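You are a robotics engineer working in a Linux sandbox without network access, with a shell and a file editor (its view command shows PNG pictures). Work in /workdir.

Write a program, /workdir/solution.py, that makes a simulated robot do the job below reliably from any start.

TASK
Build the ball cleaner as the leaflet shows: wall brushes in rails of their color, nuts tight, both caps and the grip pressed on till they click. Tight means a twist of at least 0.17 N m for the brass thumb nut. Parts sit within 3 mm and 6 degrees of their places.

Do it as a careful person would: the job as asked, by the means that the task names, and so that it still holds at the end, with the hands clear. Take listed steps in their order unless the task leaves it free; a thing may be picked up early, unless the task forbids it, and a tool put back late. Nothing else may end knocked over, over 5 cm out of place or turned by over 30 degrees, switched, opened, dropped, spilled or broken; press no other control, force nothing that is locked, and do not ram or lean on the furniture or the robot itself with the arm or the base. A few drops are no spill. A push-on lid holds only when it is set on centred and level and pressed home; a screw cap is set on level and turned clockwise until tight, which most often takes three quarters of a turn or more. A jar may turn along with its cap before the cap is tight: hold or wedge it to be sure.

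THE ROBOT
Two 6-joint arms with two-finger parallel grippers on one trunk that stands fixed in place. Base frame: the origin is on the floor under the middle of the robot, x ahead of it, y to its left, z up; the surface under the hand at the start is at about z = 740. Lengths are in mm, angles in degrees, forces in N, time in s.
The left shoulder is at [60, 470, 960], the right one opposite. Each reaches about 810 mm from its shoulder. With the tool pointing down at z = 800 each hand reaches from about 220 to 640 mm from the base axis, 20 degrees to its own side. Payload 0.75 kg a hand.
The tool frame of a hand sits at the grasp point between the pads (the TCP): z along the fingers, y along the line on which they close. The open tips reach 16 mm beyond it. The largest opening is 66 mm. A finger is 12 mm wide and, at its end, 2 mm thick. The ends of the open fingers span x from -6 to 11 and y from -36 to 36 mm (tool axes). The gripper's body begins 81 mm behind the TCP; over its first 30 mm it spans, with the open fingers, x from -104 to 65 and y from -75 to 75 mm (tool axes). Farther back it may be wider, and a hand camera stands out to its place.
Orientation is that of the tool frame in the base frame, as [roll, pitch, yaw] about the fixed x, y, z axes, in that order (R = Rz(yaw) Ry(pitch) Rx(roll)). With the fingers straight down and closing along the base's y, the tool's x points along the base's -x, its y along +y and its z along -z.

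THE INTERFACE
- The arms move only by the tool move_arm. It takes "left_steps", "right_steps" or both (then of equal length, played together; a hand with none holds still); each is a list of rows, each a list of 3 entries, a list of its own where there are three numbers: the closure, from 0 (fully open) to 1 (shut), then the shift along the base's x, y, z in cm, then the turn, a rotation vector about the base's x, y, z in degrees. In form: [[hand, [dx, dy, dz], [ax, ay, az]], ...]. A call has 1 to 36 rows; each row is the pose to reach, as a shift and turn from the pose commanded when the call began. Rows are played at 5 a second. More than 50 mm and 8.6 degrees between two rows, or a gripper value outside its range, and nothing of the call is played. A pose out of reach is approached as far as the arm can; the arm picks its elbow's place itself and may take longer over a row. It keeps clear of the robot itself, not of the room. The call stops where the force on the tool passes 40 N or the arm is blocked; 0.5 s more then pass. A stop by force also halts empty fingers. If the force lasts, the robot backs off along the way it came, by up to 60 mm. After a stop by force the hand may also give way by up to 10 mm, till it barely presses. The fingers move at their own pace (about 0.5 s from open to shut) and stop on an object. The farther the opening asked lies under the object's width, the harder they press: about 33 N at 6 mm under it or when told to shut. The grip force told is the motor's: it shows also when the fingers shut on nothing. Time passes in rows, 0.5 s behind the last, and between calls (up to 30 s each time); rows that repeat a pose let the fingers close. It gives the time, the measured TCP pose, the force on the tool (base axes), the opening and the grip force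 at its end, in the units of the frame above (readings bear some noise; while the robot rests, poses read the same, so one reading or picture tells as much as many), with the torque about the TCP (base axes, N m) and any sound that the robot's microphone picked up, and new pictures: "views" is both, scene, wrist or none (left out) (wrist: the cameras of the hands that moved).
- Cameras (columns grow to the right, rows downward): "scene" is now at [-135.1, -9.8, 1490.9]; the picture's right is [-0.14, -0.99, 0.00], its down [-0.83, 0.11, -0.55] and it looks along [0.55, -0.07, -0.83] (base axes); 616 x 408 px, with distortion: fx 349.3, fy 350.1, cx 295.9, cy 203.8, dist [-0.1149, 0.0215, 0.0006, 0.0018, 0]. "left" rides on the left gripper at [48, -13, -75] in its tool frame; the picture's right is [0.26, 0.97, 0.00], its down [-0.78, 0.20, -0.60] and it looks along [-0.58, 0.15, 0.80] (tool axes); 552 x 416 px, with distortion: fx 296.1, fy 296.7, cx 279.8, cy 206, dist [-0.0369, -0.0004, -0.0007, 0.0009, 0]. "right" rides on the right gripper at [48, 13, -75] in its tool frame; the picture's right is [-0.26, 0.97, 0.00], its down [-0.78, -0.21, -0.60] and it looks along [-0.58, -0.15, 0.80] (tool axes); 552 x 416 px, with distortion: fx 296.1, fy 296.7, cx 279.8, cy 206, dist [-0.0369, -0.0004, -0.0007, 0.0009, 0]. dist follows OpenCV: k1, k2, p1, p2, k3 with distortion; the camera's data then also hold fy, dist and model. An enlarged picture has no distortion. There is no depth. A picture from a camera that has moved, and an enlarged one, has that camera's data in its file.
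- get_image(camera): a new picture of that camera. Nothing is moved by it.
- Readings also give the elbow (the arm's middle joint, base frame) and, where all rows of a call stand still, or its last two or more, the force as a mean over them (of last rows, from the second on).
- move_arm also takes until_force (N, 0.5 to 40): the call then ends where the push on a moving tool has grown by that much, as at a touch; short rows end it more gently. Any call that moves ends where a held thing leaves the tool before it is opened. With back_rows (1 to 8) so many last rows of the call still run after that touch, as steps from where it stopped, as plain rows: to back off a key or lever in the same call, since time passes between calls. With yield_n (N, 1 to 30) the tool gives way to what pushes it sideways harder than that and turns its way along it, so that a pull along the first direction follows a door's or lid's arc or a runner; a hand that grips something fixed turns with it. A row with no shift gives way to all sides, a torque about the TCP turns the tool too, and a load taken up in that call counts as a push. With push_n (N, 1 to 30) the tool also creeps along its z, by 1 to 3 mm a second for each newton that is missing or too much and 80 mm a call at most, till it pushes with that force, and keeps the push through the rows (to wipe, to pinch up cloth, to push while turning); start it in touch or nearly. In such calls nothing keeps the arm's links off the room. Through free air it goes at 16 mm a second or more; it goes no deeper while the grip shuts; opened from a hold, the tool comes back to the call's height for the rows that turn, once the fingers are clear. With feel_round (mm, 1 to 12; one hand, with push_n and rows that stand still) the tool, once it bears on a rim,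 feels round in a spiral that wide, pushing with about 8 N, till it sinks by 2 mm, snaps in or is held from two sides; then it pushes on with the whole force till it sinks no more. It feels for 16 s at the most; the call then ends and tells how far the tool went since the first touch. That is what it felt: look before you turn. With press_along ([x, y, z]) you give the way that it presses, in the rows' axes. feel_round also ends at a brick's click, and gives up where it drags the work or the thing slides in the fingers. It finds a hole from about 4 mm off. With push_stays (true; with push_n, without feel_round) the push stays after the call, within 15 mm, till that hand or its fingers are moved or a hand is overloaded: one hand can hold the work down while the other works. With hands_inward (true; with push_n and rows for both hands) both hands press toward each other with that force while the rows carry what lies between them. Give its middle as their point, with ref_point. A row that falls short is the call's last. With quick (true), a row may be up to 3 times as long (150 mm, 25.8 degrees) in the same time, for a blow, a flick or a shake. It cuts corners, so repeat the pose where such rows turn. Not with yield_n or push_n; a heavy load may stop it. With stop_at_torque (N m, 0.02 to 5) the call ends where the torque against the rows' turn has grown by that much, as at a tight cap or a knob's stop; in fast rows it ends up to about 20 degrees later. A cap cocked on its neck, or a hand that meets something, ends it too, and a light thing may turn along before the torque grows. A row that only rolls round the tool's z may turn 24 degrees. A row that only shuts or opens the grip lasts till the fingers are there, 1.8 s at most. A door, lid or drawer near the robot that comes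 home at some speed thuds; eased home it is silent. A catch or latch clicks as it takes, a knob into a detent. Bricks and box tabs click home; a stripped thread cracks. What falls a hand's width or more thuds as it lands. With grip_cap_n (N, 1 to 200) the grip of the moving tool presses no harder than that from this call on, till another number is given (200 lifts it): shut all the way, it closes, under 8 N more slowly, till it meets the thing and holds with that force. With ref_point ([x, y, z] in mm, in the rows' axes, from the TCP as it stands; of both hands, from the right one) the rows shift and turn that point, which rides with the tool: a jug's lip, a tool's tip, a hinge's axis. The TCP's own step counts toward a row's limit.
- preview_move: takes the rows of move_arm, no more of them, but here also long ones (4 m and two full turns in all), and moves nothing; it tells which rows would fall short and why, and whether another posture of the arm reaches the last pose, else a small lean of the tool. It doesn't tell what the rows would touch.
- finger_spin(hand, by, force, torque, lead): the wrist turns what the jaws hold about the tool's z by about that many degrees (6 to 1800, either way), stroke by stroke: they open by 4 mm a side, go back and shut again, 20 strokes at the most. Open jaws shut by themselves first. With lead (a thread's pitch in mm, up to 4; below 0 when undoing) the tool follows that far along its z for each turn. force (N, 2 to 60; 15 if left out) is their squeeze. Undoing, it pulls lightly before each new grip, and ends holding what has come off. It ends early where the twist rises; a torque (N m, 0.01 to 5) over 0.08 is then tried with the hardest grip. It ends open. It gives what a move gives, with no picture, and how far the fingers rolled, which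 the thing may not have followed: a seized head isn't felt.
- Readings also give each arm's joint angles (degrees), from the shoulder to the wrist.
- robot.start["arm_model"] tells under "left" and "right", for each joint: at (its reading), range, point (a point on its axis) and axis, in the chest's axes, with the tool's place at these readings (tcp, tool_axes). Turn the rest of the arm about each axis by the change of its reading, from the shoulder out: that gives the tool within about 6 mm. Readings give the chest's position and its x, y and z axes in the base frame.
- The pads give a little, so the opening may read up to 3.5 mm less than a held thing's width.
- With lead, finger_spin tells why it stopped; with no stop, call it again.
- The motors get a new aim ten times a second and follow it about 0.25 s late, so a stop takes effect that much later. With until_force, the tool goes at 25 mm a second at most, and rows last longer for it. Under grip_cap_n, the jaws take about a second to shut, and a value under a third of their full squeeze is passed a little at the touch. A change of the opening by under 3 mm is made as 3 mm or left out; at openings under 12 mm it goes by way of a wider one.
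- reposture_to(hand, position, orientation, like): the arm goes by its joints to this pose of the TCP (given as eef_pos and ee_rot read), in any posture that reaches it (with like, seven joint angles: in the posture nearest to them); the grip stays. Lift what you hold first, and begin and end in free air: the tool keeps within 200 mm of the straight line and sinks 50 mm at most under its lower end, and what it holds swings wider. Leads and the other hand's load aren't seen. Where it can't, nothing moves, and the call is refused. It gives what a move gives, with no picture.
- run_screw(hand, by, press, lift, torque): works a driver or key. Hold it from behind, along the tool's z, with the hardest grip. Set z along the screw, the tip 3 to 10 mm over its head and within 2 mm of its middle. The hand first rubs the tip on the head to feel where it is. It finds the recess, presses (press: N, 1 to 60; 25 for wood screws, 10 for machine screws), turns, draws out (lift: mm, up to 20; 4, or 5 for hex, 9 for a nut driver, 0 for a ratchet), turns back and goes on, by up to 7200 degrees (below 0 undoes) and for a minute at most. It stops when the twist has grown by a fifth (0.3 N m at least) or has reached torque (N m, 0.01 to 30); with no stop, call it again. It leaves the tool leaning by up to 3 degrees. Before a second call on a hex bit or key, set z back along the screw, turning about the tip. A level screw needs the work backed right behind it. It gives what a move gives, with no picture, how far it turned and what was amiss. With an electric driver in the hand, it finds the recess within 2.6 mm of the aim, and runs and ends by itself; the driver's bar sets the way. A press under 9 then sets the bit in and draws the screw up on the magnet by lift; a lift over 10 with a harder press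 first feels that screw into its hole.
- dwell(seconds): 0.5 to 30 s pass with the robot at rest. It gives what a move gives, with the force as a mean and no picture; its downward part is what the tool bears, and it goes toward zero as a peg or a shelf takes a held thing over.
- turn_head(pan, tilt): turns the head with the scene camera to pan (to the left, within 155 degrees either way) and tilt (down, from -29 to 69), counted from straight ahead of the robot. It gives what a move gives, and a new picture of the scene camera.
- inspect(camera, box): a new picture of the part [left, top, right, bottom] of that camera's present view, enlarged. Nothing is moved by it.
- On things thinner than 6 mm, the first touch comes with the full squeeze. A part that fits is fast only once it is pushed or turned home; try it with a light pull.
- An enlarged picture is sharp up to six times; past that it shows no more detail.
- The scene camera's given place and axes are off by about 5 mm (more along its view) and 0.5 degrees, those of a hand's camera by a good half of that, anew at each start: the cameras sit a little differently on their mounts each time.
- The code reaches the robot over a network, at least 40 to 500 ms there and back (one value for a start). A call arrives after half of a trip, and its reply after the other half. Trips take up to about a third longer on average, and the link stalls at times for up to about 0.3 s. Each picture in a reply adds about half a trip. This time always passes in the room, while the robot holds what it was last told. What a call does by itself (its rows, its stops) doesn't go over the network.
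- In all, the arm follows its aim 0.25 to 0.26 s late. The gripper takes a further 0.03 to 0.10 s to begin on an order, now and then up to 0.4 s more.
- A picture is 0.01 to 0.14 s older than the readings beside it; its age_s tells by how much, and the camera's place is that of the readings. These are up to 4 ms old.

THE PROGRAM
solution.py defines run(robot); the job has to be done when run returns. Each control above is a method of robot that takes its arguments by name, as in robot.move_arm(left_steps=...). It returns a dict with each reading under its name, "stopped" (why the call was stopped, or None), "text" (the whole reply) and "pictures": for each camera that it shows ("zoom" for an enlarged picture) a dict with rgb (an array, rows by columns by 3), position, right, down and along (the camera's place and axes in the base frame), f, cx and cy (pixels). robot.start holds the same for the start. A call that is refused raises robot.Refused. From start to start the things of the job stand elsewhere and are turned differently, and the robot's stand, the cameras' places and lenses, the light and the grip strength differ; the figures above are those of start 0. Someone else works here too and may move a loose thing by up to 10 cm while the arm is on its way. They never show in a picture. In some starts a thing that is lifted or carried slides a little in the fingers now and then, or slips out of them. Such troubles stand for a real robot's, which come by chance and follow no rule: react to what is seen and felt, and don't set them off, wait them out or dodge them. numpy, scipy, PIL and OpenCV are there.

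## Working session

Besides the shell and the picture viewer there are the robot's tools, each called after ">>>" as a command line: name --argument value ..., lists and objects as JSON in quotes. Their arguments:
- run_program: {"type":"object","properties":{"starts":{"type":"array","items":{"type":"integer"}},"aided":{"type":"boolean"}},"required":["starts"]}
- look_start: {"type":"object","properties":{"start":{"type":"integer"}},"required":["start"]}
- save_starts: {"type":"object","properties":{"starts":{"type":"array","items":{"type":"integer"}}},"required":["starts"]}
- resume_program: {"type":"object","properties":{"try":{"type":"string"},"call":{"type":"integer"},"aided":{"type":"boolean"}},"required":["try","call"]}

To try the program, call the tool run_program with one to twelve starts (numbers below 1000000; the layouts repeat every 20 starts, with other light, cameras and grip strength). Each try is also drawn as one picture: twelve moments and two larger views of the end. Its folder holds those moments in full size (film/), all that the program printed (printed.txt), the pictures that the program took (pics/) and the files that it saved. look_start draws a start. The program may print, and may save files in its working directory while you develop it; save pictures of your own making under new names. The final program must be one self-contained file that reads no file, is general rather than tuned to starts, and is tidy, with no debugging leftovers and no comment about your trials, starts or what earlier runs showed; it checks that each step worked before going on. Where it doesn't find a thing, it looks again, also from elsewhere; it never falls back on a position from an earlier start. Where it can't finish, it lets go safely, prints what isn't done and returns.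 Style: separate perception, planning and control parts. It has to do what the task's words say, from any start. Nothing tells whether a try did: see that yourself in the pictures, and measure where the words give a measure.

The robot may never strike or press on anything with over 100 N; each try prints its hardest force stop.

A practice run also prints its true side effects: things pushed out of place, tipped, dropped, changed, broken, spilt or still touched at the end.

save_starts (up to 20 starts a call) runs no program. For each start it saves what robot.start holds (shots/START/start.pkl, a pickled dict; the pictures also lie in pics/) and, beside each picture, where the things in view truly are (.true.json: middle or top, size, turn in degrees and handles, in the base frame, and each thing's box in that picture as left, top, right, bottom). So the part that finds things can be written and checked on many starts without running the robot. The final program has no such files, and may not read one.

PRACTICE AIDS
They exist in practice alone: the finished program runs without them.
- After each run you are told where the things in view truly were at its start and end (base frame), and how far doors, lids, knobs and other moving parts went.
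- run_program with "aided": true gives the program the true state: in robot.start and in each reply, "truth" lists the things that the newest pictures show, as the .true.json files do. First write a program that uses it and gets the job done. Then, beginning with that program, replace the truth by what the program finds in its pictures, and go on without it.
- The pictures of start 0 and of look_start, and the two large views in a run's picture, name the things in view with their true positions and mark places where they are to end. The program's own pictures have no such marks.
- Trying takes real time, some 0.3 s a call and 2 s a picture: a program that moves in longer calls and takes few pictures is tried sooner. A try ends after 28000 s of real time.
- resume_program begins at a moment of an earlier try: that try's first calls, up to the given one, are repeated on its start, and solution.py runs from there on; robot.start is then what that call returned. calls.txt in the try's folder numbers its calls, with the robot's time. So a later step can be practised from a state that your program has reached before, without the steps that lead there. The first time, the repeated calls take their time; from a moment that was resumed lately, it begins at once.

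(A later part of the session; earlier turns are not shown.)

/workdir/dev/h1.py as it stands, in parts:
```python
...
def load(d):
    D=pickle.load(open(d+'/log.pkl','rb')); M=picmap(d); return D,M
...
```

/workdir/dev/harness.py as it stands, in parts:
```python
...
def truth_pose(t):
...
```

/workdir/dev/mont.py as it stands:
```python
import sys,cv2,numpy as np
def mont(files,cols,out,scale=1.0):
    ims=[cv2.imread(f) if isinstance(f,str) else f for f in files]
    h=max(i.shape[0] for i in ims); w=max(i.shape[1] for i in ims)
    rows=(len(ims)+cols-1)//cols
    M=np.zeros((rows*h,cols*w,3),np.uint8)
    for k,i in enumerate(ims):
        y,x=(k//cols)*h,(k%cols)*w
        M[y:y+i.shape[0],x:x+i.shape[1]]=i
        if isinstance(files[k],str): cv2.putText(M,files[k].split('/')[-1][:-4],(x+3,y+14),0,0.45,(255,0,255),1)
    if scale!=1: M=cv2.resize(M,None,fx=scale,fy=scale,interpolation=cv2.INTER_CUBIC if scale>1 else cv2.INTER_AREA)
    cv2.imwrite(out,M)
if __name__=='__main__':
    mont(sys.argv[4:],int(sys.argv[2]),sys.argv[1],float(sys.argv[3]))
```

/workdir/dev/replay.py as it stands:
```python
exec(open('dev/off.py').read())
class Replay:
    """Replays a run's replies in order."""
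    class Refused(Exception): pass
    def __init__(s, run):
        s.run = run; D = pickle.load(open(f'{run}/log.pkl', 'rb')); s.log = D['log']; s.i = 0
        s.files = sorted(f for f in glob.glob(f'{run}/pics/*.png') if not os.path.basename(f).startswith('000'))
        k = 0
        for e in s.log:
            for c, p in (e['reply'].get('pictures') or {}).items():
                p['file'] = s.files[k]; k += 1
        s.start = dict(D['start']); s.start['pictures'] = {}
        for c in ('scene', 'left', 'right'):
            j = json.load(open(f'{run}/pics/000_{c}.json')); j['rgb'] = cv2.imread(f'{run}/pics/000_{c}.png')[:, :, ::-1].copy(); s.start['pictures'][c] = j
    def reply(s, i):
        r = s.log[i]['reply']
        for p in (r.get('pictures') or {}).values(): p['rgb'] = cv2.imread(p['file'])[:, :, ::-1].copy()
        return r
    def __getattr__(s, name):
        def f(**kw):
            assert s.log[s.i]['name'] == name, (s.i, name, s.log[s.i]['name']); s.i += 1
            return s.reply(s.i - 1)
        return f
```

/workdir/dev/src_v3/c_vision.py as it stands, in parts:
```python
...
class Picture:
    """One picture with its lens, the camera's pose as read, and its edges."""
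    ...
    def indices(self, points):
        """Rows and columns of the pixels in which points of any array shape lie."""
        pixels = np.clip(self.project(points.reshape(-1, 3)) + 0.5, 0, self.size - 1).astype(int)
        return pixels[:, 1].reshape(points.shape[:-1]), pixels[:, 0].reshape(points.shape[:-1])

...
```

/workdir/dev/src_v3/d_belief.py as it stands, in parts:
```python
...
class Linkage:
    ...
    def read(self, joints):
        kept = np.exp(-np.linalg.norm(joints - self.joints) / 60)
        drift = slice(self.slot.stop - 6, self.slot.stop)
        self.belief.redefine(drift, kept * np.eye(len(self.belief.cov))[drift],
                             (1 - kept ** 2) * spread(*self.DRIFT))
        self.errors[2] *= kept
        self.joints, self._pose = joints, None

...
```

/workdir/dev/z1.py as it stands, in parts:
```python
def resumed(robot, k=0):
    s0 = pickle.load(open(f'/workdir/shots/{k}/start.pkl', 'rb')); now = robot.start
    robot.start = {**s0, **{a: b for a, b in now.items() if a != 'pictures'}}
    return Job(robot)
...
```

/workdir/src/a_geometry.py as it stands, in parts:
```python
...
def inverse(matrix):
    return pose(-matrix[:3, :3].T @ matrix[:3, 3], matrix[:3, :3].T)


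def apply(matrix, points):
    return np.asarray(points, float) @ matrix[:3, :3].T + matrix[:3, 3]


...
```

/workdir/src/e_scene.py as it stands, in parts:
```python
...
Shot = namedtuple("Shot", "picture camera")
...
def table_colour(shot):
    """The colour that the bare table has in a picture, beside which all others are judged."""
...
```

View /tmp/m.jpg

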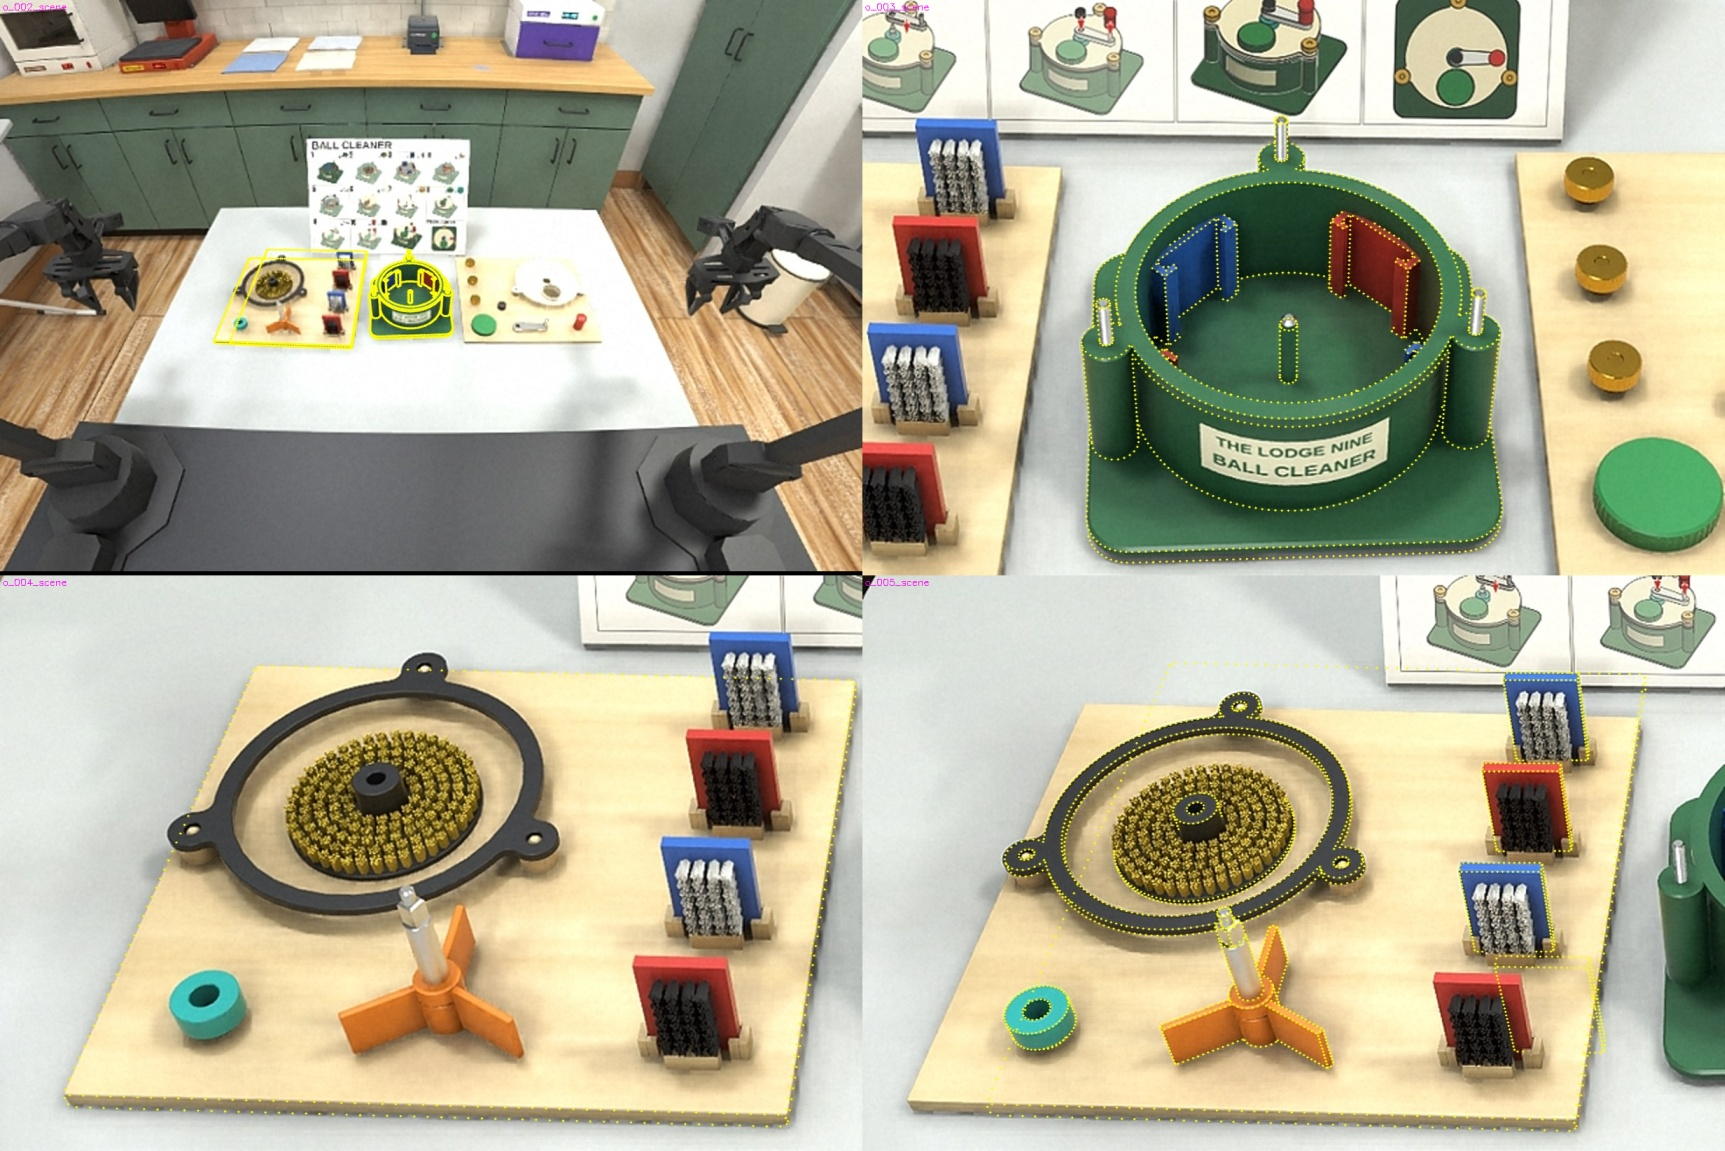

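>>> save_starts --starts '[300,301,302,303,304,305,306,307,308,309,310,311,312,313,314,315,316,317,318,319]'

```text
shots/300: start.pkl, pics/000_scene.true.json, pics/000_right.true.json, pics/000_left.true.json
shots/301: start.pkl, pics/000_scene.true.json, pics/000_right.true.json, pics/000_left.true.json
shots/302: start.pkl, pics/000_scene.true.json, pics/000_right.true.json, pics/000_left.true.json
shots/303: start.pkl, pics/000_scene.true.json, pics/000_right.true.json, pics/000_left.true.json
shots/304: start.pkl, pics/000_scene.true.json, pics/000_right.true.json, pics/000_left.true.json
shots/305: start.pkl, pics/000_scene.true.json, pics/000_right.true.json, pics/000_left.true.json
shots/306: start.pkl, pics/000_scene.true.json, pics/000_right.true.json, pics/000_left.true.json
shots/307: start.pkl, pics/000_scene.true.json, pics/000_right.true.json, pics/000_left.true.json
shots/308: start.pkl, pics/000_scene.true.json, pics/000_right.true.json, pics/000_left.true.json
shots/309: start.pkl, pics/000_scene.true.json, pics/000_right.true.json, pics/000_left.true.json
shots/310: start.pkl, pics/000_scene.true.json, pics/000_right.true.json, pics/000_left.true.json
shots/311: start.pkl, pics/000_scene.true.json, pics/000_right.true.json, pics/000_left.true.json
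shots/312: start.pkl, pics/000_scene.true.json, pics/000_right.true.json, pics/000_left.true.json
shots/313: start.pkl, pics/000_scene.true.json, pics/000_right.true.json, pics/000_left.true.json
shots/314: start.pkl, pics/000_scene.true.json, pics/000_right.true.json, pics/000_left.true.json
shots/315: start.pkl, pics/000_scene.true.json, pics/000_right.true.json, pics/000_left.true.json
shots/316: start.pkl, pics/000_scene.true.json, pics/000_right.true.json, pics/000_left.true.json
shots/317: start.pkl, pics/000_scene.true.json, pics/000_right.true.json, pics/000_left.true.json
shots/318: start.pkl, pics/000_scene.true.json, pics/000_right.true.json, pics/000_left.true.json
shots/319: start.pkl, pics/000_scene.true.json, pics/000_right.true.json, pics/000_left.true.json
```

```bash
cd /workdir; cat dev/s9.py; ls shots | wc -l; ls shots/300 shots/300/pics; ls runs/023_start110/pics | head
```

```text
exec(open('dev/replay.py').read())
src=open('dev/harness.py').read(); exec(src[src.index('def truth_pose'):src.index('def dev_run')])
class Still(Replay):
    def inspect(s, camera, box):
        c=[i for i in range(2,8) if s.log[i]['name']=='inspect']
        return s.reply(min(c,key=lambda i:np.abs(np.array(s.log[i]['args']['box'])-box).sum()))
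_accept=Scene.accept
def accept(self,thing,sightings):
    r=_accept(self,thing,sightings); top=sorted(sightings,key=lambda s:-s.score)
    other=[s.score for s in top if np.linalg.norm((s.ground-top[0].ground)[:3,3])>15]
    OUT.append(f"{thing.name[:9]} {top[0].score if top else 0:.2f}/{other[0] if other else 0:.2f}{'' if r else ' MISS'}"); return r
Scene.accept=accept
for run_ in sys.argv[1:]:
    OUT=[]; rb=Still(run_); job=Job(rb); sc=job.scene; t0=time.time()
    job.body.call('move_arm'); sc.turn_head(0,46); sc.survey()
    k=int(run_.split('start')[1])%20; tr=json.load(open(glob.glob(f'shots/{k}/pics/*scene.true.json')[0])); tr=tr if isinstance(tr,list) else tr.get('things',tr)
    errs=[]
    for t in tr:
        n,T=truth_pose(t)
        if n and sc.named(n):
            b=min(sc.named(n),key=lambda o:np.linalg.norm((o.pose-T)[:2,3])); errs.append((np.linalg.norm((b.pose-T)[:2,3]),abs(wrap(yaw_of(inverse(T)@b.pose),b.period)) if b.period else 0,n))
    print(run_,f'{time.time()-t0:.0f}s missing',[t.name for t in sc.missing],'worst',[f'{e[2]} {e[0]:.0f}mm {e[1]:.0f}d' for e in (max(errs),max(errs,key=lambda e:e[1]))]); print('   ',', '.join(OUT),flush=True)
40
shots/300:
pics
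start.pkl

shots/300/pics:
000_left.json
000_left.png
000_left.true.json
000_right.json
000_right.png
000_right.true.json
000_scene.json
000_scene.png
000_scene.true.json
000_left.json
000_left.png
000_right.json
000_right.png
000_scene.json
000_scene.png
002_scene.json
002_scene.png
003_zoom.json
003_zoom.png
```

>>> save_starts --starts '[320,321,322,323,324,325,326,327,328,329,330,331,332,333,334,335,336,337,338,339]'

```text
shots/320: start.pkl, pics/000_scene.true.json, pics/000_right.true.json, pics/000_left.true.json
shots/321: start.pkl, pics/000_scene.true.json, pics/000_right.true.json, pics/000_left.true.json
shots/322: start.pkl, pics/000_scene.true.json, pics/000_right.true.json, pics/000_left.true.json
shots/323: start.pkl, pics/000_scene.true.json, pics/000_right.true.json, pics/000_left.true.json
shots/324: start.pkl, pics/000_scene.true.json, pics/000_right.true.json, pics/000_left.true.json
shots/325: start.pkl, pics/000_scene.true.json, pics/000_right.true.json, pics/000_left.true.json
shots/326: start.pkl, pics/000_scene.true.json, pics/000_right.true.json, pics/000_left.true.json
shots/327: start.pkl, pics/000_scene.true.json, pics/000_right.true.json, pics/000_left.true.json
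shots/328: start.pkl, pics/000_scene.true.json, pics/000_right.true.json, pics/000_left.true.json
shots/329: start.pkl, pics/000_scene.true.json, pics/000_right.true.json, pics/000_left.true.json
shots/330: start.pkl, pics/000_scene.true.json, pics/000_right.true.json, pics/000_left.true.json
shots/331: start.pkl, pics/000_scene.true.json, pics/000_right.true.json, pics/000_left.true.json
shots/332: start.pkl, pics/000_scene.true.json, pics/000_right.true.json, pics/000_left.true.json
shots/333: start.pkl, pics/000_scene.true.json, pics/000_right.true.json, pics/000_left.true.json
shots/334: start.pkl, pics/000_scene.true.json, pics/000_right.true.json, pics/000_left.true.json
shots/335: start.pkl, pics/000_scene.true.json, pics/000_right.true.json, pics/000_left.true.json
shots/336: start.pkl, pics/000_scene.true.json, pics/000_right.true.json, pics/000_left.true.json
shots/337: start.pkl, pics/000_scene.true.json, pics/000_right.true.json, pics/000_left.true.json
shots/338: start.pkl, pics/000_scene.true.json, pics/000_right.true.json, pics/000_left.true.json
shots/339: start.pkl, pics/000_scene.true.json, pics/000_right.true.json, pics/000_left.true.json
```

>>> save_starts --starts '[340,341,342,343,344,345,346,347,348,349,350,351,352,353,354,355,356,357,358,359]'

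```text
shots/340: start.pkl, pics/000_scene.true.json, pics/000_right.true.json, pics/000_left.true.json
shots/341: start.pkl, pics/000_scene.true.json, pics/000_right.true.json, pics/000_left.true.json
shots/342: start.pkl, pics/000_scene.true.json, pics/000_right.true.json, pics/000_left.true.json
shots/343: start.pkl, pics/000_scene.true.json, pics/000_right.true.json, pics/000_left.true.json
shots/344: start.pkl, pics/000_scene.true.json, pics/000_right.true.json, pics/000_left.true.json
shots/345: start.pkl, pics/000_scene.true.json, pics/000_right.true.json, pics/000_left.true.json
shots/346: start.pkl, pics/000_scene.true.json, pics/000_right.true.json, pics/000_left.true.json
shots/347: start.pkl, pics/000_scene.true.json, pics/000_right.true.json, pics/000_left.true.json
shots/348: start.pkl, pics/000_scene.true.json, pics/000_right.true.json, pics/000_left.true.json
shots/349: start.pkl, pics/000_scene.true.json, pics/000_right.true.json, pics/000_left.true.json
shots/350: start.pkl, pics/000_scene.true.json, pics/000_right.true.json, pics/000_left.true.json
shots/351: start.pkl, pics/000_scene.true.json, pics/000_right.true.json, pics/000_left.true.json
shots/352: start.pkl, pics/000_scene.true.json, pics/000_right.true.json, pics/000_left.true.json
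shots/353: start.pkl, pics/000_scene.true.json, pics/000_right.true.json, pics/000_left.true.json
shots/354: start.pkl, pics/000_scene.true.json, pics/000_right.true.json, pics/000_left.true.json
shots/355: start.pkl, pics/000_scene.true.json, pics/000_right.true.json, pics/000_left.true.json
shots/356: start.pkl, pics/000_scene.true.json, pics/000_right.true.json, pics/000_left.true.json
shots/357: start.pkl, pics/000_scene.true.json, pics/000_right.true.json, pics/000_left.true.json
shots/358: start.pkl, pics/000_scene.true.json, pics/000_right.true.json, pics/000_left.true.json
shots/359: start.pkl, pics/000_scene.true.json, pics/000_right.true.json, pics/000_left.true.json
```

>>> save_starts --starts '[360,361,362,363,364,365,366,367,368,369,370,371,372,373,374,375,376,377,378,379]'

```text
shots/360: start.pkl, pics/000_scene.true.json, pics/000_right.true.json, pics/000_left.true.json
shots/361: start.pkl, pics/000_scene.true.json, pics/000_right.true.json, pics/000_left.true.json
shots/362: start.pkl, pics/000_scene.true.json, pics/000_right.true.json, pics/000_left.true.json
shots/363: start.pkl, pics/000_scene.true.json, pics/000_right.true.json, pics/000_left.true.json
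shots/364: start.pkl, pics/000_scene.true.json, pics/000_right.true.json, pics/000_left.true.json
shots/365: start.pkl, pics/000_scene.true.json, pics/000_right.true.json, pics/000_left.true.json
shots/366: start.pkl, pics/000_scene.true.json, pics/000_right.true.json, pics/000_left.true.json
shots/367: start.pkl, pics/000_scene.true.json, pics/000_right.true.json, pics/000_left.true.json
shots/368: start.pkl, pics/000_scene.true.json, pics/000_right.true.json, pics/000_left.true.json
shots/369: start.pkl, pics/000_scene.true.json, pics/000_right.true.json, pics/000_left.true.json
shots/370: start.pkl, pics/000_scene.true.json, pics/000_right.true.json, pics/000_left.true.json
shots/371: start.pkl, pics/000_scene.true.json, pics/000_right.true.json, pics/000_left.true.json
shots/372: start.pkl, pics/000_scene.true.json, pics/000_right.true.json, pics/000_left.true.json
shots/373: start.pkl, pics/000_scene.true.json, pics/000_right.true.json, pics/000_left.true.json
shots/374: start.pkl, pics/000_scene.true.json, pics/000_right.true.json, pics/000_left.true.json
shots/375: start.pkl, pics/000_scene.true.json, pics/000_right.true.json, pics/000_left.true.json
shots/376: start.pkl, pics/000_scene.true.json, pics/000_right.true.json, pics/000_left.true.json
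shots/377: start.pkl, pics/000_scene.true.json, pics/000_right.true.json, pics/000_left.true.json
shots/378: start.pkl, pics/000_scene.true.json, pics/000_right.true.json, pics/000_left.true.json
shots/379: start.pkl, pics/000_scene.true.json, pics/000_right.true.json, pics/000_left.true.json
```

>>> save_starts --starts '[380,381,382,383,384,385,386,387,388,389,390,391,392,393,394,395,396,397,398,399]'

```text
shots/380: start.pkl, pics/000_scene.true.json, pics/000_right.true.json, pics/000_left.true.json
shots/381: start.pkl, pics/000_scene.true.json, pics/000_right.true.json, pics/000_left.true.json
shots/382: start.pkl, pics/000_scene.true.json, pics/000_right.true.json, pics/000_left.true.json
shots/383: start.pkl, pics/000_scene.true.json, pics/000_right.true.json, pics/000_left.true.json
shots/384: start.pkl, pics/000_scene.true.json, pics/000_right.true.json, pics/000_left.true.json
shots/385: start.pkl, pics/000_scene.true.json, pics/000_right.true.json, pics/000_left.true.json
shots/386: start.pkl, pics/000_scene.true.json, pics/000_right.true.json, pics/000_left.true.json
shots/387: start.pkl, pics/000_scene.true.json, pics/000_right.true.json, pics/000_left.true.json
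shots/388: start.pkl, pics/000_scene.true.json, pics/000_right.true.json, pics/000_left.true.json
shots/389: start.pkl, pics/000_scene.true.json, pics/000_right.true.json, pics/000_left.true.json
shots/390: start.pkl, pics/000_scene.true.json, pics/000_right.true.json, pics/000_left.true.json
shots/391: start.pkl, pics/000_scene.true.json, pics/000_right.true.json, pics/000_left.true.json
shots/392: start.pkl, pics/000_scene.true.json, pics/000_right.true.json, pics/000_left.true.json
shots/393: start.pkl, pics/000_scene.true.json, pics/000_right.true.json, pics/000_left.true.json
shots/394: start.pkl, pics/000_scene.true.json, pics/000_right.true.json, pics/000_left.true.json
shots/395: start.pkl, pics/000_scene.true.json, pics/000_right.true.json, pics/000_left.true.json
shots/396: start.pkl, pics/000_scene.true.json, pics/000_right.true.json, pics/000_left.true.json
shots/397: start.pkl, pics/000_scene.true.json, pics/000_right.true.json, pics/000_left.true.json
shots/398: start.pkl, pics/000_scene.true.json, pics/000_right.true.json, pics/000_left.true.json
shots/399: start.pkl, pics/000_scene.true.json, pics/000_right.true.json, pics/000_left.true.json
```

```bash
cd /workdir; cat dev/replay.py | head -40; python3 -c "
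import json; t=json.load(open('shots/300/pics/000_scene.true.json')); print(type(t)); print([ (x['name'],x['centre']) for x in (t if isinstance(t,list) else t['things'])])"
```

```text
exec(open('dev/off.py').read())
class Replay:
    """Replays a run's replies in order."""
    class Refused(Exception): pass
    def __init__(s, run):
        s.run = run; D = pickle.load(open(f'{run}/log.pkl', 'rb')); s.log = D['log']; s.i = 0
        s.files = sorted(f for f in glob.glob(f'{run}/pics/*.png') if not os.path.basename(f).startswith('000'))
        k = 0
        for e in s.log:
            for c, p in (e['reply'].get('pictures') or {}).items():
                p['file'] = s.files[k]; k += 1
        s.start = dict(D['start']); s.start['pictures'] = {}
        for c in ('scene', 'left', 'right'):
            j = json.load(open(f'{run}/pics/000_{c}.json')); j['rgb'] = cv2.imread(f'{run}/pics/000_{c}.png')[:, :, ::-1].copy(); s.start['pictures'][c] = j
    def reply(s, i):
        r = s.log[i]['reply']
        for p in (r.get('pictures') or {}).values(): p['rgb'] = cv2.imread(p['file'])[:, :, ::-1].copy()
        return r
    def __getattr__(s, name):
        def f(**kw):
            assert s.log[s.i]['name'] == name, (s.i, name, s.log[s.i]['name']); s.i += 1
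            return s.reply(s.i - 1)
        return f
<class 'dict'>
[('ball cleaner tub', [515.0, 11.0, 791.0]), ('round floor brush', [605.0, 362.0, 761.0]), ('red wall brush', [460.0, 185.0, 779.0]), ('red wall brush', [600.0, 185.0, 779.0]), ('blue wall brush', [530.0, 185.0, 779.0]), ('blue wall brush', [670.0, 185.0, 779.0]), ('paddle rotor', [473.0, 291.0, 793.0]), ('seal ring', [615.0, 362.0, 763.0]), ('teal bushing', [472.0, 405.0, 758.0]), ('ball cleaner lid', [615.0, -342.0, 769.0]), ('crank arm', [465.0, -275.0, 767.0]), ('brass thumb nut', [675.0, -155.0, 757.0]), ('brass thumb nut', [610.0, -155.0, 757.0]), ('brass thumb nut', [545.0, -155.0, 757.0]), ('green port cap', [472.0, -168.0, 755.0]), ('black shaft cap', [530.0, -218.0, 757.0])]
```

```bash
cd /workdir && cat dev/off.py; cat > dev/c1.py <<'E'
exec(open('dev/off.py').read())
src=open('dev/harness.py').read(); exec(src[src.index('def truth_pose'):src.index('def dev_run')])
rows=[]
for k in list(range(20))+list(range(300,400)):
    st=pickle.load(open(f'shots/{k}/start.pkl','rb')); pic=Picture(st['pictures']['scene'])
    class C: pose=pic.read
    white=table_colour(Shot(pic,C))
    tr=json.load(open(f'shots/{k}/pics/000_scene.true.json'))['things']
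    P={}
    for t in tr:
        n,T=truth_pose(t)
        if n: P.setdefault(n,T)
    def col(pts):
        s=pic.smooth[pic.indices(apply(inverse(pic.read),pts))]; return np.median(s,axis=0)
    out=dict(k=k,white=white,grain=pic.grain)
    if 'lid' in P:
        L=P['lid']; out['lid']=col(apply(L,[(x,y,5) for x in (20,35,50) for y in (-40,-25,25,40)]))
        out['woodR']=col(apply(L,[(x,y,-15) for x in (-90,-20,40,80) for y in (110,120,135)]))
    if 'seal ring' in P:
        out['woodL']=col(apply(P['seal ring'],[(x,y,-12) for x in (-110,-60,60,80) for y in (-110,-120,-130)]))
    if 'port cap' in P: out['green']=col(apply(P['port cap'],[(x,y,13) for x in (-8,0,8) for y in (-8,0,8)]))
    rows.append(out)
pickle.dump(rows,open('/tmp/c1.pkl','wb'))
rows.sort(key=lambda r:-r['white'].mean())
for r in rows[:14]+rows[55:60]+rows[-10:]:
    w=r['white']; s=f"{r['k']:3d} w {w.round()} g {r['grain']:.2f} "
    for n in ('woodR','woodL','lid','green'):
        if n in r:
            b=(r[n]+1)/w; s+=f"| {n} {r[n].round()} {(b/b.mean()).round(2)} {b.mean():.2f} " if n in('woodR','lid') else f"| {n} {(b/b.mean()).round(2)} {b.mean():.2f} "
    print(s)
E
python3 dev/c1.py
```

```text
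import glob,json,pickle,time,sys,os
for f in sorted(glob.glob('/workdir/src/*.py')): exec(compile(open(f).read(),f,'exec'))
np.set_printoptions(precision=2,suppress=True,linewidth=170)
def load(f):
    j=json.load(open(f[:-4]+'.json')); j['rgb']=cv2.imread(f)[:,:,::-1].copy(); return Picture(j)
def camcov(Tcb,st,sr):
    A=adjoint(inverse(Tcb)); return A@spread(st,st,st,sr,sr,sr)@A.T
def draw(pic,items,scale=2,box=None,gamma=0.8):
    im=(255*(pic.rgb[:,:,::-1]/255.)**gamma).astype(np.uint8)
    x0,y0,x1,y1=box or (0,0,*pic.size)
    im=cv2.resize(im[y0:y1,x0:x1],None,fx=scale,fy=scale,interpolation=cv2.INTER_CUBIC)
    for members,T,bl,col in items:
        o=Outline(pic,members,T,bl,limit=3000)
        for u,v in pic.project(apply(T,o.points)):
            cv2.circle(im,(int(((u-x0+.5)*scale-.5)*4),int(((v-y0+.5)*scale-.5)*4)),4,col,-1,cv2.LINE_AA,2)
    return im
LAY=[('board',upright(570,300,740)),('floor brush',upright(605,362,749)),('seal ring',upright(605,362,761)),('rotor',upright(478,300,749,60)),('bushing',upright(472,405,749))]+[(('red','blue')[i%2]+' wall brush',upright(465+70*i,185,749)) for i in range(4)]
RAY=[('board',upright(570,-280,740)),('lid',upright(605,-342,761)),('crank',upright(465,-245.5,749)),('port cap',upright(472,-168,749)),('shaft cap',upright(530,-218,749)),('grip',upright(470,-390,749))]+[('nut',upright(545+65*i,-155,749)) for i in range(3)]
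355 w [255. 255. 255.] g 0.90 | woodR [253. 253. 211.] [1.06 1.06 0.88] 0.94 | woodL [1.06 1.06 0.87] 0.94 | lid [249. 248. 245.] [1.01 1.   0.99] 0.98 | green [0.73 1.41 0.86] 0.57 
324 w [255. 255. 254.] g 0.59 | woodR [254. 254. 204.] [1.07 1.07 0.86] 0.94 | woodL [1.07 1.07 0.86] 0.94 | lid [254. 254. 254.] [1. 1. 1.] 1.00 | green [0.71 1.44 0.85] 0.53 
336 w [255. 254. 236.] g 0.57 | woodR [255. 252. 195.] [1.06 1.06 0.88] 0.94 | woodL [1.09 1.04 0.87] 0.58 | lid [255. 255. 247.] [0.98 0.99 1.03] 1.02 | green [0.72 1.41 0.87] 0.51 
339 w [245. 248. 241.] g 0.73 | woodR [251. 246. 196.] [1.09 1.05 0.86] 0.95 | woodL [1.1  1.03 0.87] 0.60 | lid [251. 252. 248.] [1.   0.99 1.  ] 1.03 | green [0.71 1.42 0.87] 0.52 
397 w [226. 250. 249.] g 0.75 | woodR [255. 255. 225.] [1.11 1.   0.89] 1.02 | woodL [1.1  1.02 0.89] 0.68 | lid [254. 254. 254.] [1.06 0.97 0.97] 1.06 | green [0.69 1.42 0.89] 0.57 
378 w [242. 247. 233.] g 0.75 | woodR [254. 241. 178.] [1.13 1.05 0.82] 0.93 | woodL [1.11 1.06 0.83] 0.95 | lid [71. 69. 63.] [1.04 0.99 0.97] 0.29 | green [0.68 1.43 0.89] 0.51 
364 w [246. 240. 232.] g 0.68 | woodR [254. 238. 185.] [1.1  1.05 0.85] 0.94 | woodL [1.08 1.06 0.87] 0.96 | lid [251. 250. 234.] [1.   1.02 0.99] 1.03 | green [0.7  1.42 0.87] 0.51 
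359 w [244. 238. 226.] g 0.94 | woodR [255. 244. 194.] [1.07 1.05 0.88] 0.98 | woodL [1.13 1.01 0.85] 0.83 | lid [252. 249. 240.] [0.99 1.   1.01] 1.05 | green [0.72 1.41 0.87] 0.55 
375 w [219. 239. 249.] g 0.86 | woodR [223. 232. 199.] [1.1  1.04 0.86] 0.93 | woodL [1.1  1.04 0.86] 0.94 | lid [49. 52. 52.] [1.03 1.   0.97] 0.22 | green [0.69 1.42 0.89] 0.53 
344 w [241. 238. 227.] g 0.72 | woodR [252. 229. 174.] [1.13 1.04 0.83] 0.93 | woodL [1.04 0.98 0.97] 0.21 | lid [253. 245. 221.] [1.03 1.01 0.95] 1.02 | green [0.69 1.43 0.88] 0.47 
304 w [226. 237. 239.] g 0.69 | woodR [244. 238. 195.] [1.12 1.04 0.84] 0.97 | woodL [1.13 1.03 0.83] 0.95 | lid [247. 255. 253.] [1.01 1.   0.99] 1.08 | green [0.68 1.43 0.89] 0.52 
333 w [236. 238. 228.] g 0.69 | woodR [237. 231. 181.] [1.09 1.05 0.86] 0.93 | woodL [1.08 1.05 0.88] 0.94 | lid [89. 85. 73.] [1.07 1.02 0.91] 0.36 | green [0.73 1.42 0.85] 0.54 
341 w [236. 232. 225.] g 0.75 | woodR [254. 243. 183.] [1.1  1.07 0.83] 0.98 | woodL [1.08 1.04 0.88] 0.60 | lid [145. 142. 131.] [1.02 1.02 0.96] 0.61 | green [0.68 1.43 0.89] 0.52 
385 w [233. 232. 225.] g 0.94 | woodR [144. 129.  99.] [1.15 1.03 0.82] 0.54 | woodL [1.14 1.02 0.85] 0.79 | lid [164. 163. 150.] [1.02 1.02 0.97] 0.69 | green [0.68 1.43 0.89] 0.50 
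  1 w [206. 215. 207.] g 1.15 | woodR [222. 213. 164.] [1.13 1.04 0.83] 0.96 | woodL [1.13 1.04 0.84] 0.96 | lid [225. 237. 228.] [0.99 1.   1.  ] 1.10 | green [0.7  1.42 0.88] 0.51 
387 w [215. 212. 200.] g 0.78 | woodR [226. 200. 149.] [1.15 1.03 0.81] 0.92 | woodL [1.12 1.03 0.85] 0.67 | lid [145. 140. 124.] [1.04 1.01 0.95] 0.66 | green [0.69 1.43 0.88] 0.53 
 12 w [213. 213. 199.] g 1.00 | woodR [247. 217. 158.] [1.17 1.03 0.8 ] 1.00 | woodL [1.12 1.02 0.87] 0.68 | lid [247. 245. 213.] [1.03 1.02 0.95] 1.13 | green [0.67 1.44 0.88] 0.51 
321 w [216. 208. 201.] g 0.81 | woodR [249. 209. 155.] [1.18 1.03 0.79] 0.98 | woodL [1.16 1.03 0.82] 1.02 | lid [161. 153. 131.] [1.05 1.04 0.92] 0.72 | green [0.67 1.45 0.89] 0.51 
331 w [214. 209. 199.] g 0.87 | woodR [132. 119.  98.] [1.1  1.02 0.88] 0.56 | woodL [1.17 1.02 0.81] 0.65 | lid [54. 52. 50.] [1.   0.99 1.01] 0.25 | green [0.67 1.45 0.88] 0.48 
347 w [182. 176. 166.] g 0.84 | woodR [191. 161. 116.] [1.18 1.03 0.79] 0.89 | woodL [1.16 1.03 0.81] 1.00 | lid [132. 125. 104.] [1.06 1.03 0.91] 0.69 | green [0.65 1.47 0.88] 0.49 
308 w [177. 176. 169.] g 0.71 | woodR [206. 177. 131.] [1.18 1.03 0.79] 0.99 | woodL [1.17 1.02 0.81] 0.98 | lid [142. 133. 115.] [1.07 1.02 0.91] 0.75 | green [0.68 1.44 0.88] 0.51 
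340 w [180. 174. 161.] g 0.83 | woodR [214. 181. 129.] [1.17 1.03 0.8 ] 1.02 | woodL [1.01 0.99 1.  ] 0.32 | lid [200. 190. 162.] [1.04 1.02 0.94] 1.08 | green [0.69 1.44 0.87] 0.50 
362 w [174. 175. 167.] g 0.75 | woodR [203. 179. 132.] [1.17 1.03 0.8 ] 1.00 | woodL [1.16 1.03 0.81] 1.05 | lid [205. 201. 172.] [1.05 1.02 0.92] 1.13 | green [0.65 1.47 0.88] 0.50 
305 w [186. 171. 155.] g 0.83 | woodR [212. 170. 119.] [1.18 1.03 0.79] 0.97 | woodL [1.17 1.02 0.81] 0.97 | lid [71. 64. 54.] [1.04 1.02 0.95] 0.37 | green [0.67 1.45 0.88] 0.50 
353 w [178. 172. 157.] g 0.95 | woodR [208. 174. 123.] [1.18 1.02 0.79] 0.99 | woodL [1.17 1.03 0.8 ] 1.04 | lid [213. 199. 162.] [1.06 1.03 0.91] 1.14 | green [0.67 1.45 0.88] 0.50 
372 w [166. 166. 165.] g 0.73 | woodR [196. 170. 130.] [1.18 1.03 0.79] 1.00 | woodL [1.17 1.02 0.8 ] 1.00 | lid [214. 206. 184.] [1.06 1.02 0.91] 1.22 | green [0.65 1.46 0.89] 0.49 
 15 w [163. 162. 157.] g 0.75 | woodR [155. 135. 102.] [1.17 1.02 0.8 ] 0.82 | woodL [1.18 1.02 0.8 ] 0.98 | lid [34. 33. 31.] [1.02 1.   0.98] 0.21 | green [0.66 1.46 0.88] 0.49 
337 w [164. 162. 156.] g 0.80 | woodR [179. 152. 112.] [1.19 1.02 0.79] 0.92 | woodL [1.17 1.03 0.81] 1.00 | lid [204. 195. 168.] [1.06 1.02 0.92] 1.18 | green [0.66 1.46 0.88] 0.50 
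318 w [166. 164. 152.] g 0.64 | woodR [193. 166. 117.] [1.19 1.03 0.79] 0.99 | woodL [1.17 1.02 0.8 ] 1.00 | lid [205. 196. 162.] [1.06 1.02 0.91] 1.17 | green [0.66 1.47 0.88] 0.49 
```

```bash
cd /workdir && cat > dev/c2.py <<'E'
exec(open('dev/off.py').read())
rows=[]
for k in list(range(20))+list(range(300,400)):
    st=pickle.load(open(f'shots/{k}/start.pkl','rb')); r=dict(k=k)
    for c in ('scene','left','right'):
        pic=Picture(st['pictures'][c])
        class C: pose=pic.read
        try: w=table_colour(Shot(pic,C))
        except Exception as e: w=np.zeros(3)
        g=cv2.cvtColor(pic.rgb,cv2.COLOR_RGB2GRAY).astype(np.float32)
        gr=np.hypot(cv2.Sobel(g,-1,1,0),cv2.Sobel(g,-1,0,1)); lap=np.abs(cv2.Laplacian(g,-1)); m=gr>np.percentile(gr,97)
        r[c]=(w,pic.grain,lap[m].mean()/gr[m].mean(),(pic.rgb.min(2)>250).mean())
    rows.append(r)
def show(r): print(r['k'],' | '.join(f"{r[c][0].round()} g{r[c][1]:.2f} s{r[c][2]:.3f} sat{r[c][3]:.2f}" for c in ('scene','left','right')))
for title,key in [('bright L',lambda r:-r['left'][0].mean()),('bright R',lambda r:-r['right'][0].mean()),('dark L',lambda r:r['left'][0].mean()),('dark R',lambda r:r['right'][0].mean()),('grain L',lambda r:-r['left'][1]),('grain R',lambda r:-r['right'][1]),('blur L',lambda r:r['left'][2]),('blur R',lambda r:r['right'][2]),('blur S',lambda r:r['scene'][2])]:
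    print(title); [show(r) for r in sorted(rows,key=key)[:4]]
E
python3 dev/c2.py; python3 dev/mont.py /tmp/m.jpg 2 1.3 shots/355/pics/000_scene.png shots/324/pics/000_scene.png shots/355/pics/000_right.png shots/324/pics/000_right.png
```

```text
bright L
396 [235. 230. 222.] g0.76 s0.184 sat0.00 | [255. 255. 255.] g0.34 s0.145 sat0.39 | [191. 190. 183.] g0.42 s0.096 sat0.00
376 [224. 229. 226.] g0.81 s0.112 sat0.00 | [251. 255. 255.] g0.25 s0.139 sat0.33 | [171. 178. 180.] g0.47 s0.178 sat0.00
8 [236. 229. 224.] g0.90 s0.121 sat0.00 | [255. 254. 251.] g0.35 s0.149 sat0.09 | [255. 254. 251.] g0.95 s0.163 sat0.04
18 [225. 222. 204.] g0.73 s0.153 sat0.00 | [254. 254. 247.] g0.72 s0.102 sat0.06 | [234. 227. 211.] g0.56 s0.148 sat0.00
bright R
8 [236. 229. 224.] g0.90 s0.121 sat0.00 | [255. 254. 251.] g0.35 s0.149 sat0.09 | [255. 254. 251.] g0.95 s0.163 sat0.04
336 [255. 254. 236.] g0.57 s0.104 sat0.00 | [229. 229. 218.] g0.47 s0.206 sat0.00 | [254. 254. 247.] g1.16 s0.118 sat0.02
354 [227. 226. 222.] g0.54 s0.121 sat0.00 | [207. 205. 203.] g0.58 s0.107 sat0.00 | [254. 254. 247.] g0.59 s0.117 sat0.06
398 [224. 223. 214.] g0.80 s0.116 sat0.00 | [183. 181. 171.] g0.55 s0.094 sat0.00 | [254. 254. 246.] g0.38 s0.112 sat0.02
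dark L
347 [182. 176. 166.] g0.84 s0.148 sat0.00 | [166. 152. 142.] g0.45 s0.079 sat0.00 | [151. 151. 146.] g0.42 s0.108 sat0.00
334 [192. 194. 190.] g0.91 s0.150 sat0.00 | [155. 154. 150.] g0.77 s0.166 sat0.00 | [183. 184. 181.] g0.42 s0.091 sat0.00
319 [177. 178. 173.] g0.78 s0.101 sat0.00 | [155. 155. 151.] g0.44 s0.103 sat0.00 | [174. 169. 158.] g0.48 s0.112 sat0.00
312 [206. 206. 200.] g0.71 s0.130 sat0.00 | [162. 163. 160.] g0.53 s0.139 sat0.00 | [188. 195. 194.] g0.59 s0.089 sat0.00
dark R
321 [216. 208. 201.] g0.81 s0.132 sat0.00 | [175. 173. 170.] g0.44 s0.102 sat0.00 | [149. 143. 135.] g0.68 s0.132 sat0.00
303 [226. 219. 210.] g0.70 s0.173 sat0.00 | [227. 203. 187.] g0.67 s0.146 sat0.00 | [152. 144. 137.] g0.39 s0.164 sat0.00
347 [182. 176. 166.] g0.84 s0.148 sat0.00 | [166. 152. 142.] g0.45 s0.079 sat0.00 | [151. 151. 146.] g0.42 s0.108 sat0.00
353 [178. 172. 157.] g0.95 s0.122 sat0.00 | [237. 230. 212.] g1.21 s0.110 sat0.00 | [157. 154. 144.] g0.38 s0.115 sat0.00
grain L
345 [204. 197. 181.] g0.68 s0.166 sat0.00 | [186. 178. 168.] g1.28 s0.098 sat0.00 | [159. 153. 143.] g0.46 s0.073 sat0.00
353 [178. 172. 157.] g0.95 s0.122 sat0.00 | [237. 230. 212.] g1.21 s0.110 sat0.00 | [157. 154. 144.] g0.38 s0.115 sat0.00
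326 [223. 230. 237.] g0.74 s0.190 sat0.01 | [181. 190. 199.] g1.14 s0.074 sat0.00 | [238. 236. 236.] g0.32 s0.086 sat0.07
364 [246. 240. 232.] g0.68 s0.195 sat0.00 | [239. 228. 219.] g1.00 s0.069 sat0.00 | [222. 220. 213.] g0.62 s0.077 sat0.00
grain R
7 [206. 198. 183.] g0.68 s0.177 sat0.00 | [207. 203. 192.] g0.47 s0.088 sat0.00 | [220. 212. 198.] g1.24 s0.179 sat0.00
336 [255. 254. 236.] g0.57 s0.104 sat0.00 | [229. 229. 218.] g0.47 s0.206 sat0.00 | [254. 254. 247.] g1.16 s0.118 sat0.02
383 [208. 206. 193.] g0.75 s0.190 sat0.00 | [229. 226. 210.] g0.35 s0.093 sat0.00 | [248. 241. 228.] g1.00 s0.190 sat0.00
335 [215. 208. 194.] g0.76 s0.133 sat0.00 | [196. 193. 186.] g0.33 s0.162 sat0.00 | [234. 223. 212.] g0.98 s0.187 sat0.00
blur L
4 [212. 205. 193.] g0.96 s0.162 sat0.00 | [210. 209. 198.] g0.40 s0.057 sat0.00 | [202. 199. 190.] g0.73 s0.061 sat0.00
371 [223. 227. 233.] g0.81 s0.171 sat0.00 | [216. 226. 228.] g0.40 s0.059 sat0.01 | [203. 213. 217.] g0.69 s0.112 sat0.00
314 [197. 201. 199.] g0.62 s0.188 sat0.00 | [197. 198. 193.] g0.33 s0.062 sat0.00 | [197. 198. 197.] g0.67 s0.076 sat0.00
317 [200. 197. 184.] g0.92 s0.122 sat0.00 | [161. 163. 160.] g0.56 s0.062 sat0.00 | [170. 175. 171.] g0.73 s0.098 sat0.00
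blur R
387 [215. 212. 200.] g0.78 s0.152 sat0.00 | [199. 206. 196.] g0.69 s0.101 sat0.00 | [236. 234. 221.] g0.35 s0.055 sat0.00
356 [204. 199. 188.] g0.60 s0.194 sat0.00 | [168. 174. 169.] g0.51 s0.108 sat0.00 | [198. 199. 192.] g0.54 s0.056 sat0.00
6 [192. 196. 193.] g0.54 s0.115 sat0.00 | [207. 190. 177.] g0.68 s0.187 sat0.00 | [189. 193. 196.] g0.48 s0.057 sat0.00
301 [217. 222. 220.] g0.64 s0.118 sat0.00 | [186. 188. 182.] g0.42 s0.111 sat0.00 | [177. 176. 168.] g0.35 s0.061 sat0.00
blur S
319 [177. 178. 173.] g0.78 s0.101 sat0.00 | [155. 155. 151.] g0.44 s0.103 sat0.00 | [174. 169. 158.] g0.48 s0.112 sat0.00
369 [213. 216. 210.] g0.86 s0.102 sat0.00 | [205. 203. 194.] g0.45 s0.202 sat0.00 | [188. 185. 175.] g0.57 s0.067 sat0.00
327 [221. 223. 206.] g0.57 s0.104 sat0.00 | [192. 186. 170.] g0.37 s0.088 sat0.00 | [188. 185. 175.] g0.39 s0.123 sat0.00
336 [255. 254. 236.] g0.57 s0.104 sat0.00 | [229. 229. 218.] g0.47 s0.206 sat0.00 | [254. 254. 247.] g1.16 s0.118 sat0.02
```

View /tmp/m.jpg

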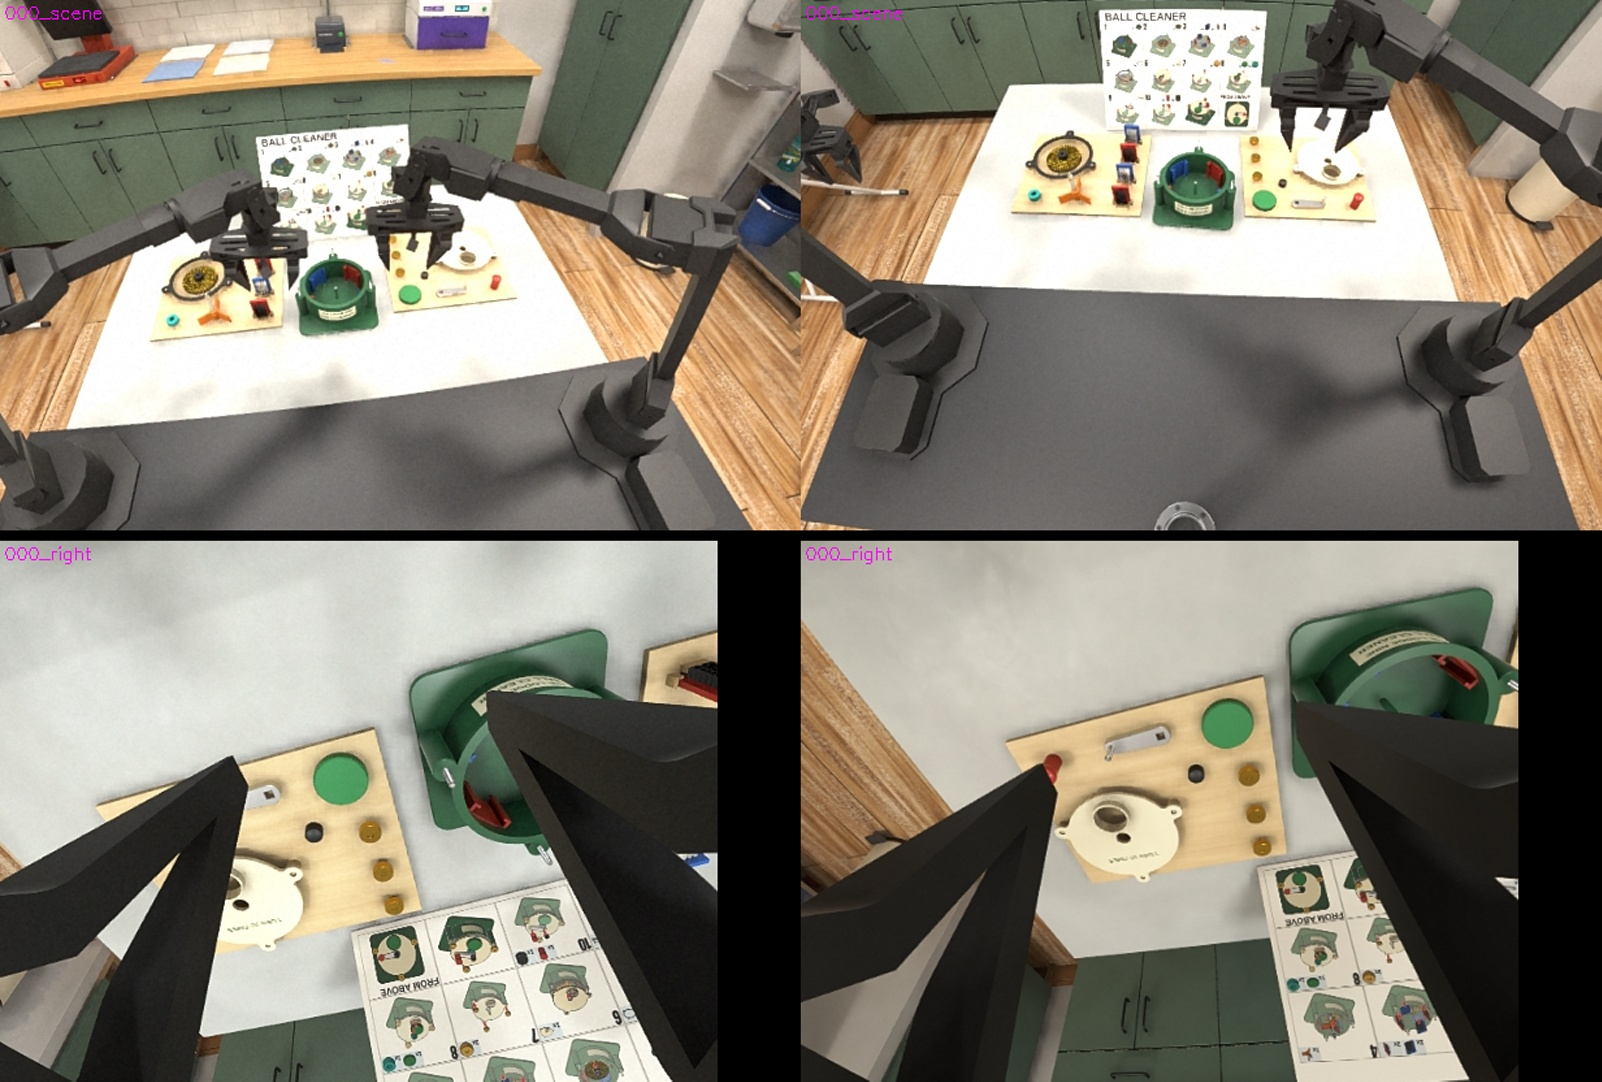

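```bash
cd /workdir && python3 - <<'E'
exec(open('dev/off.py').read())
for r in sorted(glob.glob('runs/023_*'))+sorted(glob.glob('runs/021_*')):
    o=[]
    for f in ('000_scene','002_scene'):
        pic=load(f'{r}/pics/{f}.png')
        class C: pose=pic.read
        o.append(table_colour(Shot(pic,C)).round())
    print(r,*o)
E
sed -n 1,20p runs/023_start111/say.txt | cut -c1-200 | grep -n -i "lid"; grep -n "SIGHT lid" runs/023_start111/say.txt | head -4 | cut -c1-200
```

```text
runs/023_start100 [240. 244. 237.] [238. 242. 235.]
runs/023_start101 [182. 175. 167.] [180. 173. 166.]
runs/023_start102 [207. 202. 196.] [202. 197. 191.]
runs/023_start103 [195. 199. 195.] [190. 194. 190.]
runs/023_start104 [206. 214. 209.] [202. 210. 205.]
runs/023_start105 [173. 182. 186.] [170. 180. 183.]
runs/023_start106 [171. 183. 178.] [167. 179. 174.]
runs/023_start107 [243. 242. 239.] [237. 236. 233.]
runs/023_start108 [228. 224. 215.] [226. 221. 213.]
runs/023_start109 [214. 215. 204.] [209. 209. 198.]
runs/023_start110 [253. 254. 254.] [254. 254. 254.]
runs/023_start111 [238. 230. 219.] [241. 233. 223.]
runs/021_start0 [183. 195. 195.] [177. 189. 189.]
runs/021_start1 [206. 215. 207.] [200. 208. 199.]
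runs/021_start10 [205. 207. 210.] [198. 200. 203.]
runs/021_start11 [198. 193. 175.] [199. 194. 176.]
runs/021_start2 [164. 187. 192.] [163. 187. 191.]
runs/021_start3 [181. 194. 190.] [179. 192. 187.]
runs/021_start4 [212. 205. 193.] [215. 208. 196.]
runs/021_start5 [204. 206. 196.] [200. 202. 192.]
runs/021_start6 [192. 196. 193.] [191. 195. 192.]
runs/021_start7 [206. 198. 183.] [201. 193. 178.]
runs/021_start8 [236. 229. 224.] [237. 230. 225.]
runs/021_start9 [217. 216. 215.] [207. 207. 205.]
15:[5 5.4]   SIGHT lid -0.11 [ 607. -342.  751.] y-0 t0 | -0.35 [ 607. -342.  751.] y-110 t0 | -0.40 [ 607. -342.  751.] y140 t0 | -0.45 [ 607. -342.  752.] y-43 t0
15:[5 5.4]   SIGHT lid -0.11 [ 607. -342.  751.] y-0 t0 | -0.35 [ 607. -342.  751.] y-110 t0 | -0.40 [ 607. -342.  751.] y140 t0 | -0.45 [ 607. -342.  752.] y-43 t0
65:[9 30.7]   SIGHT lid -0.12 [ 606. -342.  752.] y-0 t0 | -0.34 [ 605. -341.  753.] y-111 t0 | -0.45 [ 606. -342.  752.] y-43 t0 | -0.61 [670. 155. 742.] y-60 t0
85:[13 36.0]   SIGHT lid -0.13 [ 605. -343.  751.] y-0 t0 | -0.14 [ 605. -343.  751.] y-0 t0 | -0.59 [656. 148. 741.] y-36 t0 | -0.68 [706. 148. 750.] y-60 t0
105:[17 41.5]   SIGHT lid -0.14 [ 605. -342.  752.] y-0 t0 | -0.44 [ 605. -342.  752.] y29 t0 | -0.64 [707. 148. 745.] y-62 t0 | -0.73 [671. 302. 745.] y-104 t0
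```

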